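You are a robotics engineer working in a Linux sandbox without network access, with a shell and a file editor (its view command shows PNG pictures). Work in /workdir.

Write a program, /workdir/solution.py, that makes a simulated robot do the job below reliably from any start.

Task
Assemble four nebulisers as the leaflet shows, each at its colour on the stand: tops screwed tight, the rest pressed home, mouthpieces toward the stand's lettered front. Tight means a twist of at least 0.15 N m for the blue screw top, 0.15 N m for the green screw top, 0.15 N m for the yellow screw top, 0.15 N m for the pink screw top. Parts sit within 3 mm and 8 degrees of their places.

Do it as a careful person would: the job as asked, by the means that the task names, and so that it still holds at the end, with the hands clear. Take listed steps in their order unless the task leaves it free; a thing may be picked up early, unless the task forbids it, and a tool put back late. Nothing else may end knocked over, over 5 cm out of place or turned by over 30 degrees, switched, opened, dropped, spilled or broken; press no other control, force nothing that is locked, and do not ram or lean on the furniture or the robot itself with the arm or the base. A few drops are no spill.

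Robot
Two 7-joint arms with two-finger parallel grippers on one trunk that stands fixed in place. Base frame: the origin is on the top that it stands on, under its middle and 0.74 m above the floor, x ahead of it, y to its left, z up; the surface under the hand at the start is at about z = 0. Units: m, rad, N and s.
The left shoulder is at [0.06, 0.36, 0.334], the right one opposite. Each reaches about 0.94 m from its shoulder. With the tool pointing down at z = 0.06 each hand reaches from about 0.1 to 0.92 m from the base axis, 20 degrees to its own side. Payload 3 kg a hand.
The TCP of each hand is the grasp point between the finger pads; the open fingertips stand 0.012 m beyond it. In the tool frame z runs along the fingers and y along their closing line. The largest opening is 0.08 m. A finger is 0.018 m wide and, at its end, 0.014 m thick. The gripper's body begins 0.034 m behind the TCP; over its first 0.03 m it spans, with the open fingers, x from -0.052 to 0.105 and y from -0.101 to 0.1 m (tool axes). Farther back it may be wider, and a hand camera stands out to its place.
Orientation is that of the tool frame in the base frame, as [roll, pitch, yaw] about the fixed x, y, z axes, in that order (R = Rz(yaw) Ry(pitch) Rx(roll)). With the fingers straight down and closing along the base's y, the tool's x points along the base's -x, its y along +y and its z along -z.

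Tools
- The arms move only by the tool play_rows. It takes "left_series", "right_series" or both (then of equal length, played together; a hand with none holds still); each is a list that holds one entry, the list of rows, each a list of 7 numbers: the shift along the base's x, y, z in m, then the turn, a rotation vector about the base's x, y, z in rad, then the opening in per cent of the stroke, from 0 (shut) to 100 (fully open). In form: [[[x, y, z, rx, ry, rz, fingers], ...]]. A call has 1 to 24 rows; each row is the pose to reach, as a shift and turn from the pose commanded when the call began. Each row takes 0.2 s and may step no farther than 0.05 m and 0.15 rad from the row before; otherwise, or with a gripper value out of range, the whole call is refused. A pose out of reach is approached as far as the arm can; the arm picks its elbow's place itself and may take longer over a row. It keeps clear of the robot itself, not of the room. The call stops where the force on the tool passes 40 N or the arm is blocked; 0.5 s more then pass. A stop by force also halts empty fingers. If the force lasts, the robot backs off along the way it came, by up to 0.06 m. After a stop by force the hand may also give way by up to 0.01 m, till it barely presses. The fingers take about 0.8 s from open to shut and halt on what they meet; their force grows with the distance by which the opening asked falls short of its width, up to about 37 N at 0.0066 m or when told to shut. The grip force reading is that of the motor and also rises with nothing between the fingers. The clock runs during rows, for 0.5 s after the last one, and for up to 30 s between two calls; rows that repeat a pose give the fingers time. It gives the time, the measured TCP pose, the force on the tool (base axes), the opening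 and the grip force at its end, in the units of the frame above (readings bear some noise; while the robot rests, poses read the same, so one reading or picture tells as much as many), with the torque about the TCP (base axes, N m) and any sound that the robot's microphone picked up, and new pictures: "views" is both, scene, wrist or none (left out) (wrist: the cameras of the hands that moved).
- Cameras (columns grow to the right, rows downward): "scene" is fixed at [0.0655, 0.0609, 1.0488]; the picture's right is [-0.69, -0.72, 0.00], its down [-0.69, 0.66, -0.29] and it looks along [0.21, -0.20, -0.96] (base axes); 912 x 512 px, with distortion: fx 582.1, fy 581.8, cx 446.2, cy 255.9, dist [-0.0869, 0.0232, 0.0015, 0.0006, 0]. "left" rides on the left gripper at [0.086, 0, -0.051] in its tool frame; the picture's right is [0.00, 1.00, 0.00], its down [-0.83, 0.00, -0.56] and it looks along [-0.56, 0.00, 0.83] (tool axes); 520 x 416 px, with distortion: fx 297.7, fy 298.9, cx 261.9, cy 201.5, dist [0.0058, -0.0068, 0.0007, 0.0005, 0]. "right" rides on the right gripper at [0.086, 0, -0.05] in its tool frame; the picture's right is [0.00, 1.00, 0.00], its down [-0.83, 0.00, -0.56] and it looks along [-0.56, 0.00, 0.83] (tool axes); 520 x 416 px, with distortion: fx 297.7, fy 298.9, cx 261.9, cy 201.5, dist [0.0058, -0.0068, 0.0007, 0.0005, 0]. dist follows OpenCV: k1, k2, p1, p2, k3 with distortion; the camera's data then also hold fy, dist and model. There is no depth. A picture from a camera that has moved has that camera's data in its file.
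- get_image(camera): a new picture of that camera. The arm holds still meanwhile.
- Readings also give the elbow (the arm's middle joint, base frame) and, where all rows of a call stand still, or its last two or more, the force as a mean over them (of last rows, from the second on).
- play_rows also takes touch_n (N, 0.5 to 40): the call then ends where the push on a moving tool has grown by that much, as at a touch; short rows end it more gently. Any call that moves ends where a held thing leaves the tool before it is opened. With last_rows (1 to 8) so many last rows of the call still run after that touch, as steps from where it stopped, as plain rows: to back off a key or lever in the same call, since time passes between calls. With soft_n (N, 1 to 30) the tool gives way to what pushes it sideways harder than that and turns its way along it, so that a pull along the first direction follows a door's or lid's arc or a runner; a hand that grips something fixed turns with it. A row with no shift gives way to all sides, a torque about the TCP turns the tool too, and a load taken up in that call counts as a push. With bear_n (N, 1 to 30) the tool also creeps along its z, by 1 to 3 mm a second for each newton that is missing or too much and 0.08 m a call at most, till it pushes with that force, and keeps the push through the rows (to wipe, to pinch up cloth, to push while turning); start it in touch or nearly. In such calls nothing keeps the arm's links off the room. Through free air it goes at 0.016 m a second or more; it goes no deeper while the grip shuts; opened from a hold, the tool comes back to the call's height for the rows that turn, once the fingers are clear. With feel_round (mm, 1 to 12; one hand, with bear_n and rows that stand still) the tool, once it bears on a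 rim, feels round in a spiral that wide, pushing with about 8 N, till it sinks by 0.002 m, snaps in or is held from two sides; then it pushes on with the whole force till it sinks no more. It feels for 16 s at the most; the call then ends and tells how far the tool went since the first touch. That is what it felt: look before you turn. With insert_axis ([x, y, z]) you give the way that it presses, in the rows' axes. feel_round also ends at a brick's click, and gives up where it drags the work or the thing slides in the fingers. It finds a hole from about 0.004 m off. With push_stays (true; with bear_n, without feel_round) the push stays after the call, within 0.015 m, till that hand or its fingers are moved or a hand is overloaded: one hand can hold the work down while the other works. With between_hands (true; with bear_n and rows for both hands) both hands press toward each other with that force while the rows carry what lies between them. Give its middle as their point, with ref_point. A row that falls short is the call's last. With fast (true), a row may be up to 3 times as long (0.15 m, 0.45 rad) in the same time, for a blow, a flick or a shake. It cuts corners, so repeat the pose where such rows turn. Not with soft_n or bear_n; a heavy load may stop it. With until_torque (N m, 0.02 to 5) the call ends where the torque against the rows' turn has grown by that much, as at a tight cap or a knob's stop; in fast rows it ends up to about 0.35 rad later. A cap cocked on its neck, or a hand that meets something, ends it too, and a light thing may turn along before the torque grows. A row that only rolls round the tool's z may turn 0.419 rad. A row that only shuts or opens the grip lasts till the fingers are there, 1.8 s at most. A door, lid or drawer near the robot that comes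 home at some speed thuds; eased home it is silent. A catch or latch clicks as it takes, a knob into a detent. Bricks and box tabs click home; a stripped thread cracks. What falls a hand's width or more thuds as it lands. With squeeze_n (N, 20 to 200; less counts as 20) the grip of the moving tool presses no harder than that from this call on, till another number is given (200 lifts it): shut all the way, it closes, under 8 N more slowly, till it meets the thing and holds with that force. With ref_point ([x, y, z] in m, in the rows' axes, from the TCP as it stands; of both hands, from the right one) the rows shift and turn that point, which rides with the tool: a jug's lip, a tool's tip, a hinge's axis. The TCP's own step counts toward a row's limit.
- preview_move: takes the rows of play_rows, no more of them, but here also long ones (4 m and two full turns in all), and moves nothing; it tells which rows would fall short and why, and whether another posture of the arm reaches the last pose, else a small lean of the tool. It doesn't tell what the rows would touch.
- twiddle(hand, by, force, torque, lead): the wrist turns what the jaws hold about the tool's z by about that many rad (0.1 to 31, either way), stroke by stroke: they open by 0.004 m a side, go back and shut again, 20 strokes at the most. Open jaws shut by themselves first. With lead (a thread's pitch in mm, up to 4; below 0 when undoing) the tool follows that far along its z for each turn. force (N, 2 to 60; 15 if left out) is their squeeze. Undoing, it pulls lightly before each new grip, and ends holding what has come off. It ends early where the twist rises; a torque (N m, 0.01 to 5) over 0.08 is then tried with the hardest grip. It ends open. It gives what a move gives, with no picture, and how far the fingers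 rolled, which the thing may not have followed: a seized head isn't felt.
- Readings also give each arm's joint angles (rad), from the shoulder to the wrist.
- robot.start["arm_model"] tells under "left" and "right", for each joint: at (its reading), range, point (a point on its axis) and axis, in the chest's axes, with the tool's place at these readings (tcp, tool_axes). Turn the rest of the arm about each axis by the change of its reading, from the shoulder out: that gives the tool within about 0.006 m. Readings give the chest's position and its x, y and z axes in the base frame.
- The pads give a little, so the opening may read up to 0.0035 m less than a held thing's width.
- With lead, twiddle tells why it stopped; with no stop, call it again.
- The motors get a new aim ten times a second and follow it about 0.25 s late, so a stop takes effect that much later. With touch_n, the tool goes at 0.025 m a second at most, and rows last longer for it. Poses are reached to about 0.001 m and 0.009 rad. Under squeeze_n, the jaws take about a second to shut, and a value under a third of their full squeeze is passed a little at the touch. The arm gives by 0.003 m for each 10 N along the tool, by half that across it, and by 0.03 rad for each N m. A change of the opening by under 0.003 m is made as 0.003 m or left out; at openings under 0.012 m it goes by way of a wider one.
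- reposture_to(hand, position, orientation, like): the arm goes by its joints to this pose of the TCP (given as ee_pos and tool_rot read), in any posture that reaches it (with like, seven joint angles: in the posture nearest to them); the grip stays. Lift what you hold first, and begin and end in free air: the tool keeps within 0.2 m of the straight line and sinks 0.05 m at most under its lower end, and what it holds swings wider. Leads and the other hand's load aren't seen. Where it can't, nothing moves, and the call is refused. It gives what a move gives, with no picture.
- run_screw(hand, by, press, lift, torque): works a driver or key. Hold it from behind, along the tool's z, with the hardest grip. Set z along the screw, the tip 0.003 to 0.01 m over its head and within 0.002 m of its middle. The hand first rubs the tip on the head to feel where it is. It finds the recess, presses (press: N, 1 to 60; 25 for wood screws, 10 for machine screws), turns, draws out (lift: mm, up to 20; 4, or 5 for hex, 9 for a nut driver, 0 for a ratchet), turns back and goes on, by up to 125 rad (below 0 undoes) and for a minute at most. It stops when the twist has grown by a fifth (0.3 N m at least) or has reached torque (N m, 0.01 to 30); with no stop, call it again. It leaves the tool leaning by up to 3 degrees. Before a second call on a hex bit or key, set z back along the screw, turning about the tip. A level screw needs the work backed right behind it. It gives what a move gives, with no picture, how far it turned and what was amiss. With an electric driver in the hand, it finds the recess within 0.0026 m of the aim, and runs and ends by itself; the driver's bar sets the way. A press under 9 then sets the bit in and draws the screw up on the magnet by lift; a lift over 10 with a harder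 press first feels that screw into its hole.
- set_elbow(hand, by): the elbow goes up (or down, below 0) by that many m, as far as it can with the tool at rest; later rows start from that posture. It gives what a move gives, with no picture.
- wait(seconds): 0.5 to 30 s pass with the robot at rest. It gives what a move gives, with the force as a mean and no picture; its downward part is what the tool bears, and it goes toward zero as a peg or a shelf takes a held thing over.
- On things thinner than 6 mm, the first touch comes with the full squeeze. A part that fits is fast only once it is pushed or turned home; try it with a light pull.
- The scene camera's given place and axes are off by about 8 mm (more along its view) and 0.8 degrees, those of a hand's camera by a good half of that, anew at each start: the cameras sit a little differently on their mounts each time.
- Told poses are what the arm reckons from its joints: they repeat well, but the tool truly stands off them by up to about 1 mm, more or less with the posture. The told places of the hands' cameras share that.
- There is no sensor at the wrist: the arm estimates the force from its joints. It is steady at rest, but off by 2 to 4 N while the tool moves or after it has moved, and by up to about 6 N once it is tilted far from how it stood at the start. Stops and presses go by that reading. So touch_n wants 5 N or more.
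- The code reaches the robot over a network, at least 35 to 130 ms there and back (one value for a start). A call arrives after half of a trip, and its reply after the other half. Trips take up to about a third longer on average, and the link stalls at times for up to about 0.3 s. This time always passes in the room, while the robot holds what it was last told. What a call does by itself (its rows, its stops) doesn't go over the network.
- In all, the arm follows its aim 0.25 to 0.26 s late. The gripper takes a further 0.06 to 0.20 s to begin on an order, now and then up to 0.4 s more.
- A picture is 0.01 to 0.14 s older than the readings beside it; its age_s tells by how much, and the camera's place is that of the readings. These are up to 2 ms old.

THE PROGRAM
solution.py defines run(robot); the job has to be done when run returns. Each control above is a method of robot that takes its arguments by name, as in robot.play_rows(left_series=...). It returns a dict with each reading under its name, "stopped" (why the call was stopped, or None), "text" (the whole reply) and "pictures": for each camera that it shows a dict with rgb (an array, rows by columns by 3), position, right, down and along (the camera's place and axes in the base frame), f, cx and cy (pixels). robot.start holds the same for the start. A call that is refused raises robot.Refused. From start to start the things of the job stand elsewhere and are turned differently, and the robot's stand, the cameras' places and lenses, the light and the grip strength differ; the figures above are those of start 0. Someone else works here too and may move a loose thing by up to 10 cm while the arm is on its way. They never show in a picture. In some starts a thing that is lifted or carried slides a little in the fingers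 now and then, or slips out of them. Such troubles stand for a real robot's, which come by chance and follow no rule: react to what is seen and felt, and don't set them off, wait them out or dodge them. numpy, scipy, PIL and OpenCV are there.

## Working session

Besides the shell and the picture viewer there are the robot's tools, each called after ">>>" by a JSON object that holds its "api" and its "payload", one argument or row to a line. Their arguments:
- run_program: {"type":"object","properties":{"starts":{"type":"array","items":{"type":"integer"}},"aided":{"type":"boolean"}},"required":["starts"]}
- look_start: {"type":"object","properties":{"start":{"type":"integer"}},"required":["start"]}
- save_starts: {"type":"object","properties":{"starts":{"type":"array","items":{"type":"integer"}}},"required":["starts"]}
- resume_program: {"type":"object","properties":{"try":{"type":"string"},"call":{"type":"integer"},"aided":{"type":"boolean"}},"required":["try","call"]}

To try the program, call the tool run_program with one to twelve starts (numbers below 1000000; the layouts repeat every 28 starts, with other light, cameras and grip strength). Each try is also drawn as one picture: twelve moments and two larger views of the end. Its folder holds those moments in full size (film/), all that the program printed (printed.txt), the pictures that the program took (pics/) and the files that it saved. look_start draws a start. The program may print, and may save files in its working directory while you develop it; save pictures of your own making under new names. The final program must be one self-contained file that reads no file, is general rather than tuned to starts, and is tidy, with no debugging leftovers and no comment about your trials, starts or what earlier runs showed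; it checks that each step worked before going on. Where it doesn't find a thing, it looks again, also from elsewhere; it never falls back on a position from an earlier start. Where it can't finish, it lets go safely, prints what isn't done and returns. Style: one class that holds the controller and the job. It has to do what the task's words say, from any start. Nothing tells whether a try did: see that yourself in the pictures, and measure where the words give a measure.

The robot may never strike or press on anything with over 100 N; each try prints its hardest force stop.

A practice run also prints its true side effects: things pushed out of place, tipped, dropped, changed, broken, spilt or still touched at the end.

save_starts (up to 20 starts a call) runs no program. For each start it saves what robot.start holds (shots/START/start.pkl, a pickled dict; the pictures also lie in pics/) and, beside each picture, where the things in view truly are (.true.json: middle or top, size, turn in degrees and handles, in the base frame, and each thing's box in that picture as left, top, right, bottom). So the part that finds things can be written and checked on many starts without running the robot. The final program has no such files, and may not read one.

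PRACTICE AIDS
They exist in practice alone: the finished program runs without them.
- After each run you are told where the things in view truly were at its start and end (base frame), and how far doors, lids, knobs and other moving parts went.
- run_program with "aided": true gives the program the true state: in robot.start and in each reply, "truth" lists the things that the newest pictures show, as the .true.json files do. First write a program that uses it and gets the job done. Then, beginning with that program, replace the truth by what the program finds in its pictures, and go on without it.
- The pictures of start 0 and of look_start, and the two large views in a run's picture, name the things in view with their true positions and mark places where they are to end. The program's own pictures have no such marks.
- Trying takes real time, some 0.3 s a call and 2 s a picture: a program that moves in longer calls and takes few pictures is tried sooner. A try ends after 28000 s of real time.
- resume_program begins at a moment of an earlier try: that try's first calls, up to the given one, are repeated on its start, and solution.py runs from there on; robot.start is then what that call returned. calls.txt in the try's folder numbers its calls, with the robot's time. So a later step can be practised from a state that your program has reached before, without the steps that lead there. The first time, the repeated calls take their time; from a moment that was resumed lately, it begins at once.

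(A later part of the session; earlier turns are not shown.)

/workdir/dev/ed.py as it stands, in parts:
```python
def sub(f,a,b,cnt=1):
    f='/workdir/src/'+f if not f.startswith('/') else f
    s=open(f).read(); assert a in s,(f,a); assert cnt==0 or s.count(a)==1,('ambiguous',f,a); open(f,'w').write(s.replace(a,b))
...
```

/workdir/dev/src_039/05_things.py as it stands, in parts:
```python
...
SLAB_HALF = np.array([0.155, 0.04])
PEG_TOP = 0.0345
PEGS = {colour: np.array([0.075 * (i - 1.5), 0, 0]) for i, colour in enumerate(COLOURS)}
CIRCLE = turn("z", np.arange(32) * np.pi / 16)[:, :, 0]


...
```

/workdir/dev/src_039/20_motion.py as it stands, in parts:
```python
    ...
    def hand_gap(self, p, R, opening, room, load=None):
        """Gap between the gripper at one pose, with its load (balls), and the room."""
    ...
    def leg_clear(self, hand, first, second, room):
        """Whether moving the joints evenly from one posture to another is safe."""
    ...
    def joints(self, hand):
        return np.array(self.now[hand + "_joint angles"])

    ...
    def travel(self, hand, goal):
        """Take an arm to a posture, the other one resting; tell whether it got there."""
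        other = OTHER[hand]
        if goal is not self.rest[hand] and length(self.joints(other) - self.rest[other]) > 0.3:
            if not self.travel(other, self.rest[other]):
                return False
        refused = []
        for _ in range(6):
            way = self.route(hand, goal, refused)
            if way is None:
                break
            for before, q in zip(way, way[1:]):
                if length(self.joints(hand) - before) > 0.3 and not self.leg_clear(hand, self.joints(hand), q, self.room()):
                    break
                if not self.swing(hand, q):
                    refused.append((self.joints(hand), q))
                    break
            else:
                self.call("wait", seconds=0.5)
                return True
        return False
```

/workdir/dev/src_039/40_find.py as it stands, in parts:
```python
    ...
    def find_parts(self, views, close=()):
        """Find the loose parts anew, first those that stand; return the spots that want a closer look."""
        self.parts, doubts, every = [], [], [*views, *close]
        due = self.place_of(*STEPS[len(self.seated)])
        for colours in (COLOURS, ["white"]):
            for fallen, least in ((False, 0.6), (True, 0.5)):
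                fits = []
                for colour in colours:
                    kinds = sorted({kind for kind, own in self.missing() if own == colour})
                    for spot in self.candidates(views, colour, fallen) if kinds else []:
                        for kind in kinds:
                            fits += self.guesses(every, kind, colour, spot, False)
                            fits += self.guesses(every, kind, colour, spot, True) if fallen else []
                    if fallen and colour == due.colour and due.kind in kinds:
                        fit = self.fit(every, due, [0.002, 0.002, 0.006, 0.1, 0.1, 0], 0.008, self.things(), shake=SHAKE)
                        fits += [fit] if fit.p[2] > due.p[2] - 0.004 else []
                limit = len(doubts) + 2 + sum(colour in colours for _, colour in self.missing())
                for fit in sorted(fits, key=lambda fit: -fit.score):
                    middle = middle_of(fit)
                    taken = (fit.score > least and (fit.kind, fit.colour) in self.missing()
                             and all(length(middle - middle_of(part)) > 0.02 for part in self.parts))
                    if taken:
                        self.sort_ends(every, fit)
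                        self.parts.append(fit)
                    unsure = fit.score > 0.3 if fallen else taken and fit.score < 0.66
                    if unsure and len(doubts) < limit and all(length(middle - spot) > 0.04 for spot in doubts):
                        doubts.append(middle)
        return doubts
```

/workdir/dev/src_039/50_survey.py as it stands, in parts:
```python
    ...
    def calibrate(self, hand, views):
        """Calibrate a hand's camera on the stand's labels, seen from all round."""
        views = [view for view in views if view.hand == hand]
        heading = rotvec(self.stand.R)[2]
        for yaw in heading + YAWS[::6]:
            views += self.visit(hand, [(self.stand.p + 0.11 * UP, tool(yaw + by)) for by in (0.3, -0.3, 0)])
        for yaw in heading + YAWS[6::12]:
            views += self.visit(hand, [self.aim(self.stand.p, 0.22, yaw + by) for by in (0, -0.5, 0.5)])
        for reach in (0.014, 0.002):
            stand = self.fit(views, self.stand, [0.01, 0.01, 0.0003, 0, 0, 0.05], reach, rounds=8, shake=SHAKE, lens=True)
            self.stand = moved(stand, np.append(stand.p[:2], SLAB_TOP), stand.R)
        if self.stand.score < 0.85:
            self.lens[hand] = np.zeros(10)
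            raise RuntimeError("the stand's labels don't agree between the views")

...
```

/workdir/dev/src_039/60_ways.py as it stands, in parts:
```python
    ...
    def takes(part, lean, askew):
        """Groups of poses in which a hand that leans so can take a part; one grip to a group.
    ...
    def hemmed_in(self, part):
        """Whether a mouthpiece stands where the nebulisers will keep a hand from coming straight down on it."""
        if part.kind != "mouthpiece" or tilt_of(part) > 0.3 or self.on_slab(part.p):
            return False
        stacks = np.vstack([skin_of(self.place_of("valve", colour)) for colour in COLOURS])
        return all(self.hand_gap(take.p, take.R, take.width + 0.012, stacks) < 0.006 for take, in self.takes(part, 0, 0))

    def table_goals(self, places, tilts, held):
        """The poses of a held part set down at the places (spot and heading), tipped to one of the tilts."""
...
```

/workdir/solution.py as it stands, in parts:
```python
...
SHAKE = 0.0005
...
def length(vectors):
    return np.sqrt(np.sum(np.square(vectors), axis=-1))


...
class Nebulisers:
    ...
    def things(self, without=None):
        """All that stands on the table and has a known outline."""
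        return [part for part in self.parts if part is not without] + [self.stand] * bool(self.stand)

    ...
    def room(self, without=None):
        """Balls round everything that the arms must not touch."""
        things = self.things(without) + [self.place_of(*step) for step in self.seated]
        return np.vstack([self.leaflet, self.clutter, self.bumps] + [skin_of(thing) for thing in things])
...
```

```bash
cd /workdir && ls runs | head -40 | tr '\n' ' '; grep -il cone runs/0[01]*/printed.txt | head; for f in $(grep -il cone runs/00*/printed.txt | head -3); do echo == $f; grep -i -A8 cone $f | cut -c1-220 | head -50; done
```

```text
002_start1 004_start1 005_start1 006_start1 007_start1 008_start1 009_start1 010_start1 011_start1 012_start1 013_start1 014_start1 015_start1 016_start1 017_start1 018_start0 018_start1 018_start10 018_start20 018_start21 018_start7 019_start1 020_start1 020_start7 021_start1 021_start7 022_start1 022_start7 023_start1 024_start1 024_start7 025_start1 026_start1 027_start1 027_start10 027_start7 028_start7 029_start7 030_start0 030_start10 runs/004_start1/printed.txt
runs/005_start1/printed.txt
runs/007_start1/printed.txt
runs/008_start1/printed.txt
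== runs/004_start1/printed.txt
[{'name': 'nebuliser stand', 'centre': [0.277, 0.06, 0.017], 'size': [0.31, 0.08, 0.034], 'yaw': -88.0, 'tilt': 0, 'foot_top_z': [0.0, 0.035]}, {'name': 'jet cone', 'centre': [0.193, -0.297, 0.019], 'size': [0.022, 0.022
 right t 1.7 err [-0.2 -0.5  0.3] [-0.0006 -0.002   0.0004] F [-0.6, 0.4, -0.6] w 0.08 q [0.541, -0.157, 0.185, 2.334, 0.033, 0.962, 0.705]
leaf right t 2.9 err [-0.2  0.7  0. ] [-0.0015  0.001   0.001 ] F [0.4, -0.3, 0.7] w 0.08 q [0.457, -0.042, 0.225, 2.459, -0.456, 0.492, 1.061]
leaf right t 4.0 err [ 0.4  0.2 -0.4] [ 0.0015  0.003  -0.001 ] F [-0.6, -0.5, 0.2] w 0.08 q [0.55, 0.175, 0.3, 2.171, -0.536, 0.634, 1.25]
leaf right t 5.2 err [ 0.  -0.4  0.1] [-0.0015 -0.002  -0.0041] F [-0.7, 0.1, 0.9] w 0.08 q [0.688, 0.419, 0.316, 1.813, -0.59, 0.81, 1.356]
leaf right t 7.0 err [ 0.1 -0.6  0.3] [ 0.0043 -0.006  -0.002 ] F [-0.5, 0.3, 1.7] w 0.08 q [0.504, 0.077, 0.178, 2.55, -0.798, 0.326, 1.419]
leaf right t 8.2 err [-0.4  0.8 -0.1] [-0.0053  0.009   0.0037] F [-0.7, -1.4, 1.0] w 0.08 q [0.618, 0.272, 0.258, 2.26, -0.724, 0.504, 1.477]
leaf right t 9.3 err [ 0.1  0.  -0.5] [-0.0015 -0.002  -0.0001] F [-0.9, 0.7, 1.6] w 0.08 q [0.749, 0.49, 0.279, 1.915, -0.716, 0.677, 1.534]
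 right t 11.1 err [ 0.3 -0.2  0.2] [0.0066 0.     0.0036] F [-0.7, -0.2, -1.0] w 0.08 q [0.534, -0.141, 0.457, 2.602, 0.106, 0.663, 0.899]
== runs/005_start1/printed.txt
above cone right t 26.1 err [0.2 0.2 0.3] [ 0.002  -0.0006 -0.0022] F [-0.7, 0.3, 0.2] w 0.0391 q [0.524, -0.298, -0.667, 3.033, -0.496, 0.389, -1.225]
at cone right t 28.1 err [0.4 0.1 0.6] [-0.002   0.0004 -0.0002] F [-0.6, -0.7, 0.8] w 0.0391 q [0.459, 0.216, -0.178, 2.906, 1.014, 0.044, -2.299]
## grip cone | time: 30.1 | left_ee_pos: [0.3794, 0.1199, 0.2497] | left_tool_rot: [-3.14, 1.002, 1.573] | left_contact_force: [-3.5, -3.7, 0.6] | left_mean force: [-3.45, -3.68, 0.52] | left_torque: [0.12, -0.11, 0.53] 
grip cone right t 30.1 err [-0.4  0.  -0.3] [0. 0. 0.] F [-0.3, -0.4, 0.7] w 0.0131 q [0.457, 0.218, -0.175, 2.906, 1.018, 0.042, -2.3]
 right t 32.5 err [ 0.2 -0.2 -0.3] [0.004  0.0016 0.0048] F [1.0, -0.4, -0.7] w 0.0131 q [0.705, -0.476, -0.913, 3.007, -0.735, 0.567, -1.075]
held cone right t 35.6 err [ 0.3 -0.8 -0.2] [-0.      0.0016  0.0018] F [-0.4, -0.9, -0.4] w 0.0131 q [1.328, -0.133, -0.55, 2.52, -0.101, 0.737, -0.714]
side cone left t 36.8 err [ 0.  -0.7  0.2] [ 0.001   0.002  -0.0008] F [-2.0, -3.1, -0.9] w 0.08 q [0.361, -0.319, 0.267, 2.683, 1.564, 0.808, -2.152]
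under cone left t 38.3 err [0.5 0.8 0.6] [ 0.0058 -0.0085 -0.0022] F [-1.5, -4.5, 0.5] w 0.08 q [0.293, 0.141, 0.127, 2.683, 1.962, 1.422, -2.864]
far left t 39.9 err [-0.1  1.  -1. ] [-0.0051  0.0057  0.0103] F [-3.1, -5.2, -1.2] w 0.08 q [0.236, -0.354, 0.122, 2.819, 1.47, 0.958, -2.316]
 right t 42.3 err [-0.7  0.1  0.5] [-0.     -0.0004 -0.0052] F [-0.4, -1.0, 0.9] w 0.0131 q [0.703, -0.483, -0.911, 3.011, -0.745, 0.574, -1.054]
 right t 45.5 err [ 0.6  0.5 -0.2] [-0.002  -0.0016 -0.0012] F [-0.2, -0.2, -0.5] w 0.0131 q [0.429, 0.216, -0.15, 2.908, 0.997, 0.035, -2.283]
 right t 46.7 err [-0.1  0.  -0.1] [0. 0. 0.] F [-0.7, -0.9, 0.4] w 0.0403 q [0.429, 0.216, -0.15, 2.908, 0.998, 0.035, -2.285]
 right t 49.9 err [-0.4  0.3  0.2] [-0.002  -0.0016 -0.0012] F [-1.9, 0.1, 1.2] w 0.0403 q [2.056, 0.97, -1.656, 2.934, 1.349, 1.0, -2.409]
above top right t 51.1 err [0.5 0.3 0. ] [0.002  0.0056 0.0058] F [-1.2, -2.2, -0.2] w 0.0483 q [1.904, 0.967, -1.529, 2.683, 1.307, 1.025, -2.265]
at top right t 52.7 err [ 0.  -0.9 -0.3] [ 0.002  -0.0036 -0.0042] F [0.0, -0.1, 0.6] w 0.0483 q [1.7, 1.0, -1.208, 2.621, 1.564, 0.904, -2.379]
## grip top | time: 54.7 | left_ee_pos: [0.38, 0.1206, 0.2489] | left_tool_rot: [-3.133, 1.005, 1.587] | left_contact_force: [-3.2, -4.3, -1.7] | left_mean force: [-3.21, -4.27, -1.66] | left_torque: [0.15, -0.14, 0.57] 
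== runs/007_start1/printed.txt
    TRUE jet cone [0.278, 0.098, 0.059] -89.0 0 [0.04, 0.078]
    TRUE green nebuliser cup [0.277, 0.098, 0.043] -90.0 0 [0.022, 0.063]
## relax | time: 79.1 | left_ee_pos: [0.4875, 0.4621, 0.2649] | left_tool_rot: [-3.141, 0.0, 3.14] | left_contact_force: [-1.2, -1.6, 0.8] | left_torque: [0.12, -0.05, 0.1] | left_grip_width: 0.08 | left_finger_force: 0.
  relax t 79.1 [278.2  97.7  82. ] F [-2.3, -1.1, 10.6] T [0.15, -0.15, -0.05] w 0.012 41.0 
##  | time: 80.7 | left_ee_pos: [0.4875, 0.4621, 0.2648] | left_tool_rot: [-3.141, 0.0, 3.14] | left_contact_force: [-1.2, -1.5, 0.8] | left_mean force: [-1.2, -1.56, 0.8] | left_torque: [0.12, -0.05, 0.11] | left_grip_w
   t 80.7 [278.   97.5  82.1] F [0.2, -1.2, 0.8] T [0.27, -0.07, 0.07] w 0.0399 0.0 
 right t 81.5 err [ 0.2 -0.6 -3.3] [ 0.007  -0.0016 -0.0022] F [-1.2, 1.4, -0.9] w 0.0399 q [0.792, 0.267, 0.316, 2.382, -0.166, 0.504, -0.326]
    TRUE nebuliser stand [0.277, 0.06, 0.017] -88.0 0 [0.0, 0.035]
    TRUE jet cone [0.278, 0.098, 0.059] -89.0 0 [0.04, 0.078]
    TRUE green nebuliser cup [0.277, 0.098, 0.043] -90.0 0 [0.022, 0.063]
##  | time: 82.7 | left_ee_pos: [0.4875, 0.4621, 0.2648] | left_tool_rot: [-3.141, 0.0, 3.14] | left_contact_force: [-1.3, -1.7, 0.7] | left_mean force: [-1.33, -1.7, 0.71] | left_torque: [0.13, -0.07, 0.07] | left_grip_
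   t 82.7 [278.4  96.8 116.6] F [-1.4, 1.6, -0.6] T [0.06, -0.15, -0.05] w 0.0 32.0 
## push0 | time: 83.5 | left_ee_pos: [0.4875, 0.462, 0.2648] | left_tool_rot: [-3.141, 0.0, 3.14] | left_contact_force: [-1.7, -1.8, 0.6] | left_torque: [0.16, -0.13, 0.08] | left_grip_width: 0.08 | left_finger_force: 0.
  push0 t 83.5 [277.5  96.7  91.7] F [-1.7, 0.6, 0.9] T [0.04, -0.14, -0.02] w 0.0 31.9 
## push1 | time: 84.2 | left_ee_pos: [0.4875, 0.462, 0.2648] | left_tool_rot: [-3.141, 0.0, 3.14] | left_contact_force: [-1.7, -1.8, 0.6] | left_torque: [0.16, -0.13, 0.09] | left_grip_width: 0.08 | left_finger_force: 0.
  push1 t 84.2 [278.3  96.8  90.5] F [-1.3, 0.6, 0.5] T [0.05, -0.1, -0.08] w 0.0 31.8 
## push2 | time: 85.0 | left_ee_pos: [0.4875, 0.4621, 0.2648] | left_tool_rot: [-3.141, 0.0, 3.14] | left_contact_force: [-1.7, -1.8, 0.6] | left_torque: [0.17, -0.13, 0.09] | left_grip_width: 0.08 | left_finger_force: 0
--
    TRUE jet cone [0.278, 0.098, 0.059] -90.0 0 [0.04, 0.078]
    TRUE green nebuliser cup [0.277, 0.098, 0.043] -90.0 0 [0.022, 0.063]
above right dt 2.4 err [-0.3 -0.4  0. ] [ 0.003   0.0036 -0.0022] q [ 0.19 -0.04 -0.02  2.81 -0.    0.38 -1.4 ] dq [-0.02 -0.    0.02 -0.    0.01  0.   -0.01]
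 right t 97.2 err [ 0.1  0.4 -0.1] [0. 0. 0.] F [-0.7, 1.6, 0.5] w 0.0479 q [0.171, -0.042, 0.003, 2.805, 0.009, 0.382, -1.403]
 right t 98.8 err [-0.1  0.3  0.2] [ 0.001  -0.0036 -0.0022] F [-1.3, 0.8, -0.2] w 0.0479 q [0.168, 0.269, 0.005, 2.765, 0.0, 0.105, -1.396]
 right t 99.6 err [-0.5  0.4 -0.1] [-0.007  -0.0036  0.0068] F [-0.8, 0.4, -0.2] w 0.0479 q [0.194, 0.271, -0.019, 2.765, -0.017, 0.106, -1.384]
## grip | time: 100.7 | left_ee_pos: [0.4875, 0.4621, 0.2648] | left_tool_rot: [-3.141, 0.0, 3.14] | left_contact_force: [-0.9, -2.1, -0.9] | left_mean force: [-0.85, -2.09, -0.88] | left_torque: [0.2, -0.15, 0.08] | lef
  grip t 100.7 [ 429.6 -294.6   36.9] F [-0.9, 0.2, -0.2] T [0.22, -0.24, -0.17] w 0.0209 41.1 
 right t 101.9 err [ 0.5 -1.2  0.1] [ 0.004   0.0016 -0.0012] F [-0.3, -0.8, 0.2] w 0.0209 q [0.171, -0.145, -0.002, 2.801, 0.005, 0.485, -1.403]
--
    TRUE jet cone [0.278, 0.098, 0.059] -89.0 0 [0.04, 0.078]
    TRUE green nebuliser cup [0.277, 0.098, 0.043] -90.0 0 [0.022, 0.063]
    TRUE green screw top [0.277, 0.098, 0.076] -90.0 0 [0.056, 0.096]
```

```bash
cd /workdir && grep -v "^##\|TRUE" runs/007_start1/printed.txt | sed -n '1,200p' | awk '{ if ($0 ~ / t (7[0-9]|8[0-9]|9[0-6])\./) print }' | cut -c1-160; grep "^##" runs/007_start1/printed.txt | grep -o "^## [a-z0-9 ]*| time: [0-9.]*\|heard.*" | paste -sd' ' | sed 's/## /\n/g' | grep heard | cut -c1-160; grep -n "cone" -A22 runs/007_start1/solution.py | tail -60
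```

```text
  dn21 t 70.5 [278.1  97.1  85.6] F [-0.4, -0.7, -0.2] T [0.2, 0.01, -0.05] w 0.012 40.6 
  dn22 t 71.2 [278.2  97.1  84.5] F [-0.6, 0.2, -0.6] T [0.14, -0.05, -0.06] w 0.012 40.6 
  dn23 t 72.1 [277.9  97.2  83.5] F [-0.6, 1.4, 0.5] T [0.11, -0.13, -0.13] w 0.012 40.4 
  dn24 t 72.9 [278.1  97.3  82.4] F [-1.0, -0.1, 1.1] T [0.12, -0.17, -0.07] w 0.012 40.8 
  dn25 t 73.6 [278.1  97.4  82.1] F [-1.3, -0.4, 2.8] T [0.19, -0.19, -0.04] w 0.012 41.3 
  dn26 t 74.4 [278.1  97.5  82.1] F [-1.3, -0.7, 3.8] T [0.16, -0.18, -0.04] w 0.012 41.3 
  dn27 t 75.1 [278.1  97.5  82.1] F [-1.9, -1.8, 6.3] T [0.16, -0.2, -0.05] w 0.012 40.9 
  dn28 t 75.9 [278.1  97.6  82.1] F [-2.2, -2.6, 8.8] T [0.13, -0.17, -0.05] w 0.012 41.1 
  dn29 t 76.7 [278.1  97.6  82.1] F [-2.8, -3.9, 11.5] T [0.14, -0.16, -0.05] w 0.012 40.9 
  dn30 t 77.4 [278.2  97.8  82.1] F [-3.3, -4.5, 13.8] T [0.11, -0.15, -0.04] w 0.012 40.9 
  dn31 t 78.2 [278.2  97.7  82.1] F [-3.1, -3.0, 15.5] T [0.1, -0.1, -0.06] w 0.012 41.0 
  relax t 79.1 [278.2  97.7  82. ] F [-2.3, -1.1, 10.6] T [0.15, -0.15, -0.05] w 0.012 41.0 
   t 80.7 [278.   97.5  82.1] F [0.2, -1.2, 0.8] T [0.27, -0.07, 0.07] w 0.0399 0.0 
 right t 81.5 err [ 0.2 -0.6 -3.3] [ 0.007  -0.0016 -0.0022] F [-1.2, 1.4, -0.9] w 0.0399 q [0.792, 0.267, 0.316, 2.382, -0.166, 0.504, -0.326]
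   t 82.7 [278.4  96.8 116.6] F [-1.4, 1.6, -0.6] T [0.06, -0.15, -0.05] w 0.0 32.0 
  push0 t 83.5 [277.5  96.7  91.7] F [-1.7, 0.6, 0.9] T [0.04, -0.14, -0.02] w 0.0 31.9 
  push1 t 84.2 [278.3  96.8  90.5] F [-1.3, 0.6, 0.5] T [0.05, -0.1, -0.08] w 0.0 31.8 
  push2 t 85.0 [278.3  97.   90.4] F [-1.2, -0.2, 3.2] T [0.1, -0.08, -0.09] w 0.0 31.4 
  push3 t 85.8 [278.3  97.1  90.3] F [-1.7, -1.4, 6.5] T [0.07, -0.05, -0.11] w 0.0 31.8 
  push4 t 86.5 [278.3  97.1  90.3] F [-2.4, -2.5, 9.1] T [0.05, -0.05, -0.11] w 0.0 31.4 
  push5 t 87.3 [278.4  97.2  90.3] F [-2.9, -3.5, 11.8] T [0.03, -0.04, -0.11] w 0.0 32.0 
  push6 t 88.0 [278.4  97.3  90.3] F [-3.2, -4.4, 14.1] T [0.05, -0.03, -0.11] w 0.0 32.1 
  push7 t 88.8 [278.4  97.4  90.2] F [-3.8, -5.5, 16.7] T [0.02, -0.04, -0.12] w 0.0 31.6 
  push8 t 89.5 [278.5  97.6  90.2] F [-4.1, -5.9, 18.6] T [-0.01, -0.03, -0.13] w 0.0 32.1 
  push9 t 90.3 [278.4  97.3  90.1] F [-5.3, -5.6, 20.9] T [-0.02, -0.09, -0.12] w 0.0 31.1 
  push10 t 91.1 [278.4  97.4  90.2] F [-5.4, -7.1, 21.6] T [-0.06, -0.08, -0.12] w 0.0 32.2 
  push11 t 91.8 [278.4  97.5  90.2] F [-6.0, -6.7, 26.0] T [-0.03, -0.1, -0.13] w 0.0 31.8 
  push12 t 92.6 [278.5  97.6  90.2] F [-6.7, -9.8, 29.2] T [-0.1, -0.08, -0.14] w 0.0 31.8 
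 right t 93.9 err [ -0.4  -0.6 -10.6] [-0.      0.0006  0.0038] F [-0.7, -1.2, -1.2] w 0.0479 q [0.782, 0.264, 0.328, 2.377, -0.169, 0.522, -0.328]
dn21 | time: 30.2 heard: snap 
```

```bash
cd /workdir && cat > /tmp/ed2.py <<'E'
exec(open('/workdir/dev/ed.py').read())
sub('20_motion.py','''                if length(self.joints(hand) - before) > 0.3 and not self.leg_clear(hand, self.joints(hand), q, self.room()):
''','''                here = self.joints(hand)
                if length(here - before) > 0.3 and not self.leg_clear(hand, here, q, self.room()):
''')
sub('40_find.py','''                        fit = self.fit(every, due, [0.002, 0.002, 0.006, 0.1, 0.1, 0], 0.008, self.things(), shake=SHAKE)
''','''                        play = [0.002, 0.002, 0.006, 0.1, 0.1, 0]
                        fit = self.fit(every, due, play, 0.008, self.things(), shake=SHAKE)
''')
sub('50_survey.py','''            stand = self.fit(views, self.stand, [0.01, 0.01, 0.0003, 0, 0, 0.05], reach, rounds=8, shake=SHAKE, lens=True)
''','''            stand = self.fit(views, self.stand, STAND_PLAY, reach, rounds=8, shake=SHAKE, lens=True)
''')
sub('50_survey.py','[0.01, 0.01, 0.0003, 0, 0, 0.05]','STAND_PLAY',0)
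sub('05_things.py','''PEG_TOP = 0.0345
''','''PEG_TOP = 0.0345
# How far a fit may shift and turn the stand, which lies flat on the table.
STAND_PLAY = [0.01, 0.01, 0.0003, 0, 0, 0.05]
''')
sub('60_ways.py','''        return all(self.hand_gap(take.p, take.R, take.width + 0.012, stacks) < 0.006 for take, in self.takes(part, 0, 0))
''','''        return all(self.hand_gap(take.p, take.R, take.width + 0.012, stacks) < 0.006
                   for take, in self.takes(part, 0, 0))
''')
E
python /tmp/ed2.py; ./build.sh; awk 'length>120' solution.py | wc -l; sed -n 98,106p solution.py | cat -A | cut -c1-80; ./build.sh dev dev/drops.py
```

```text
1702 solution.py
0
def balls(points, radius):$
    points = np.reshape(points, (-1, 3))$
    return np.column_stack([points, np.full(len(points), radius)])$
$
$
$
# ---- The things ----$
HUES = {"blue": 214, "green": 131, "yellow": 47, "pink": 343}$
COLOURS = tuple(HUES)$
1828 solution.py
```

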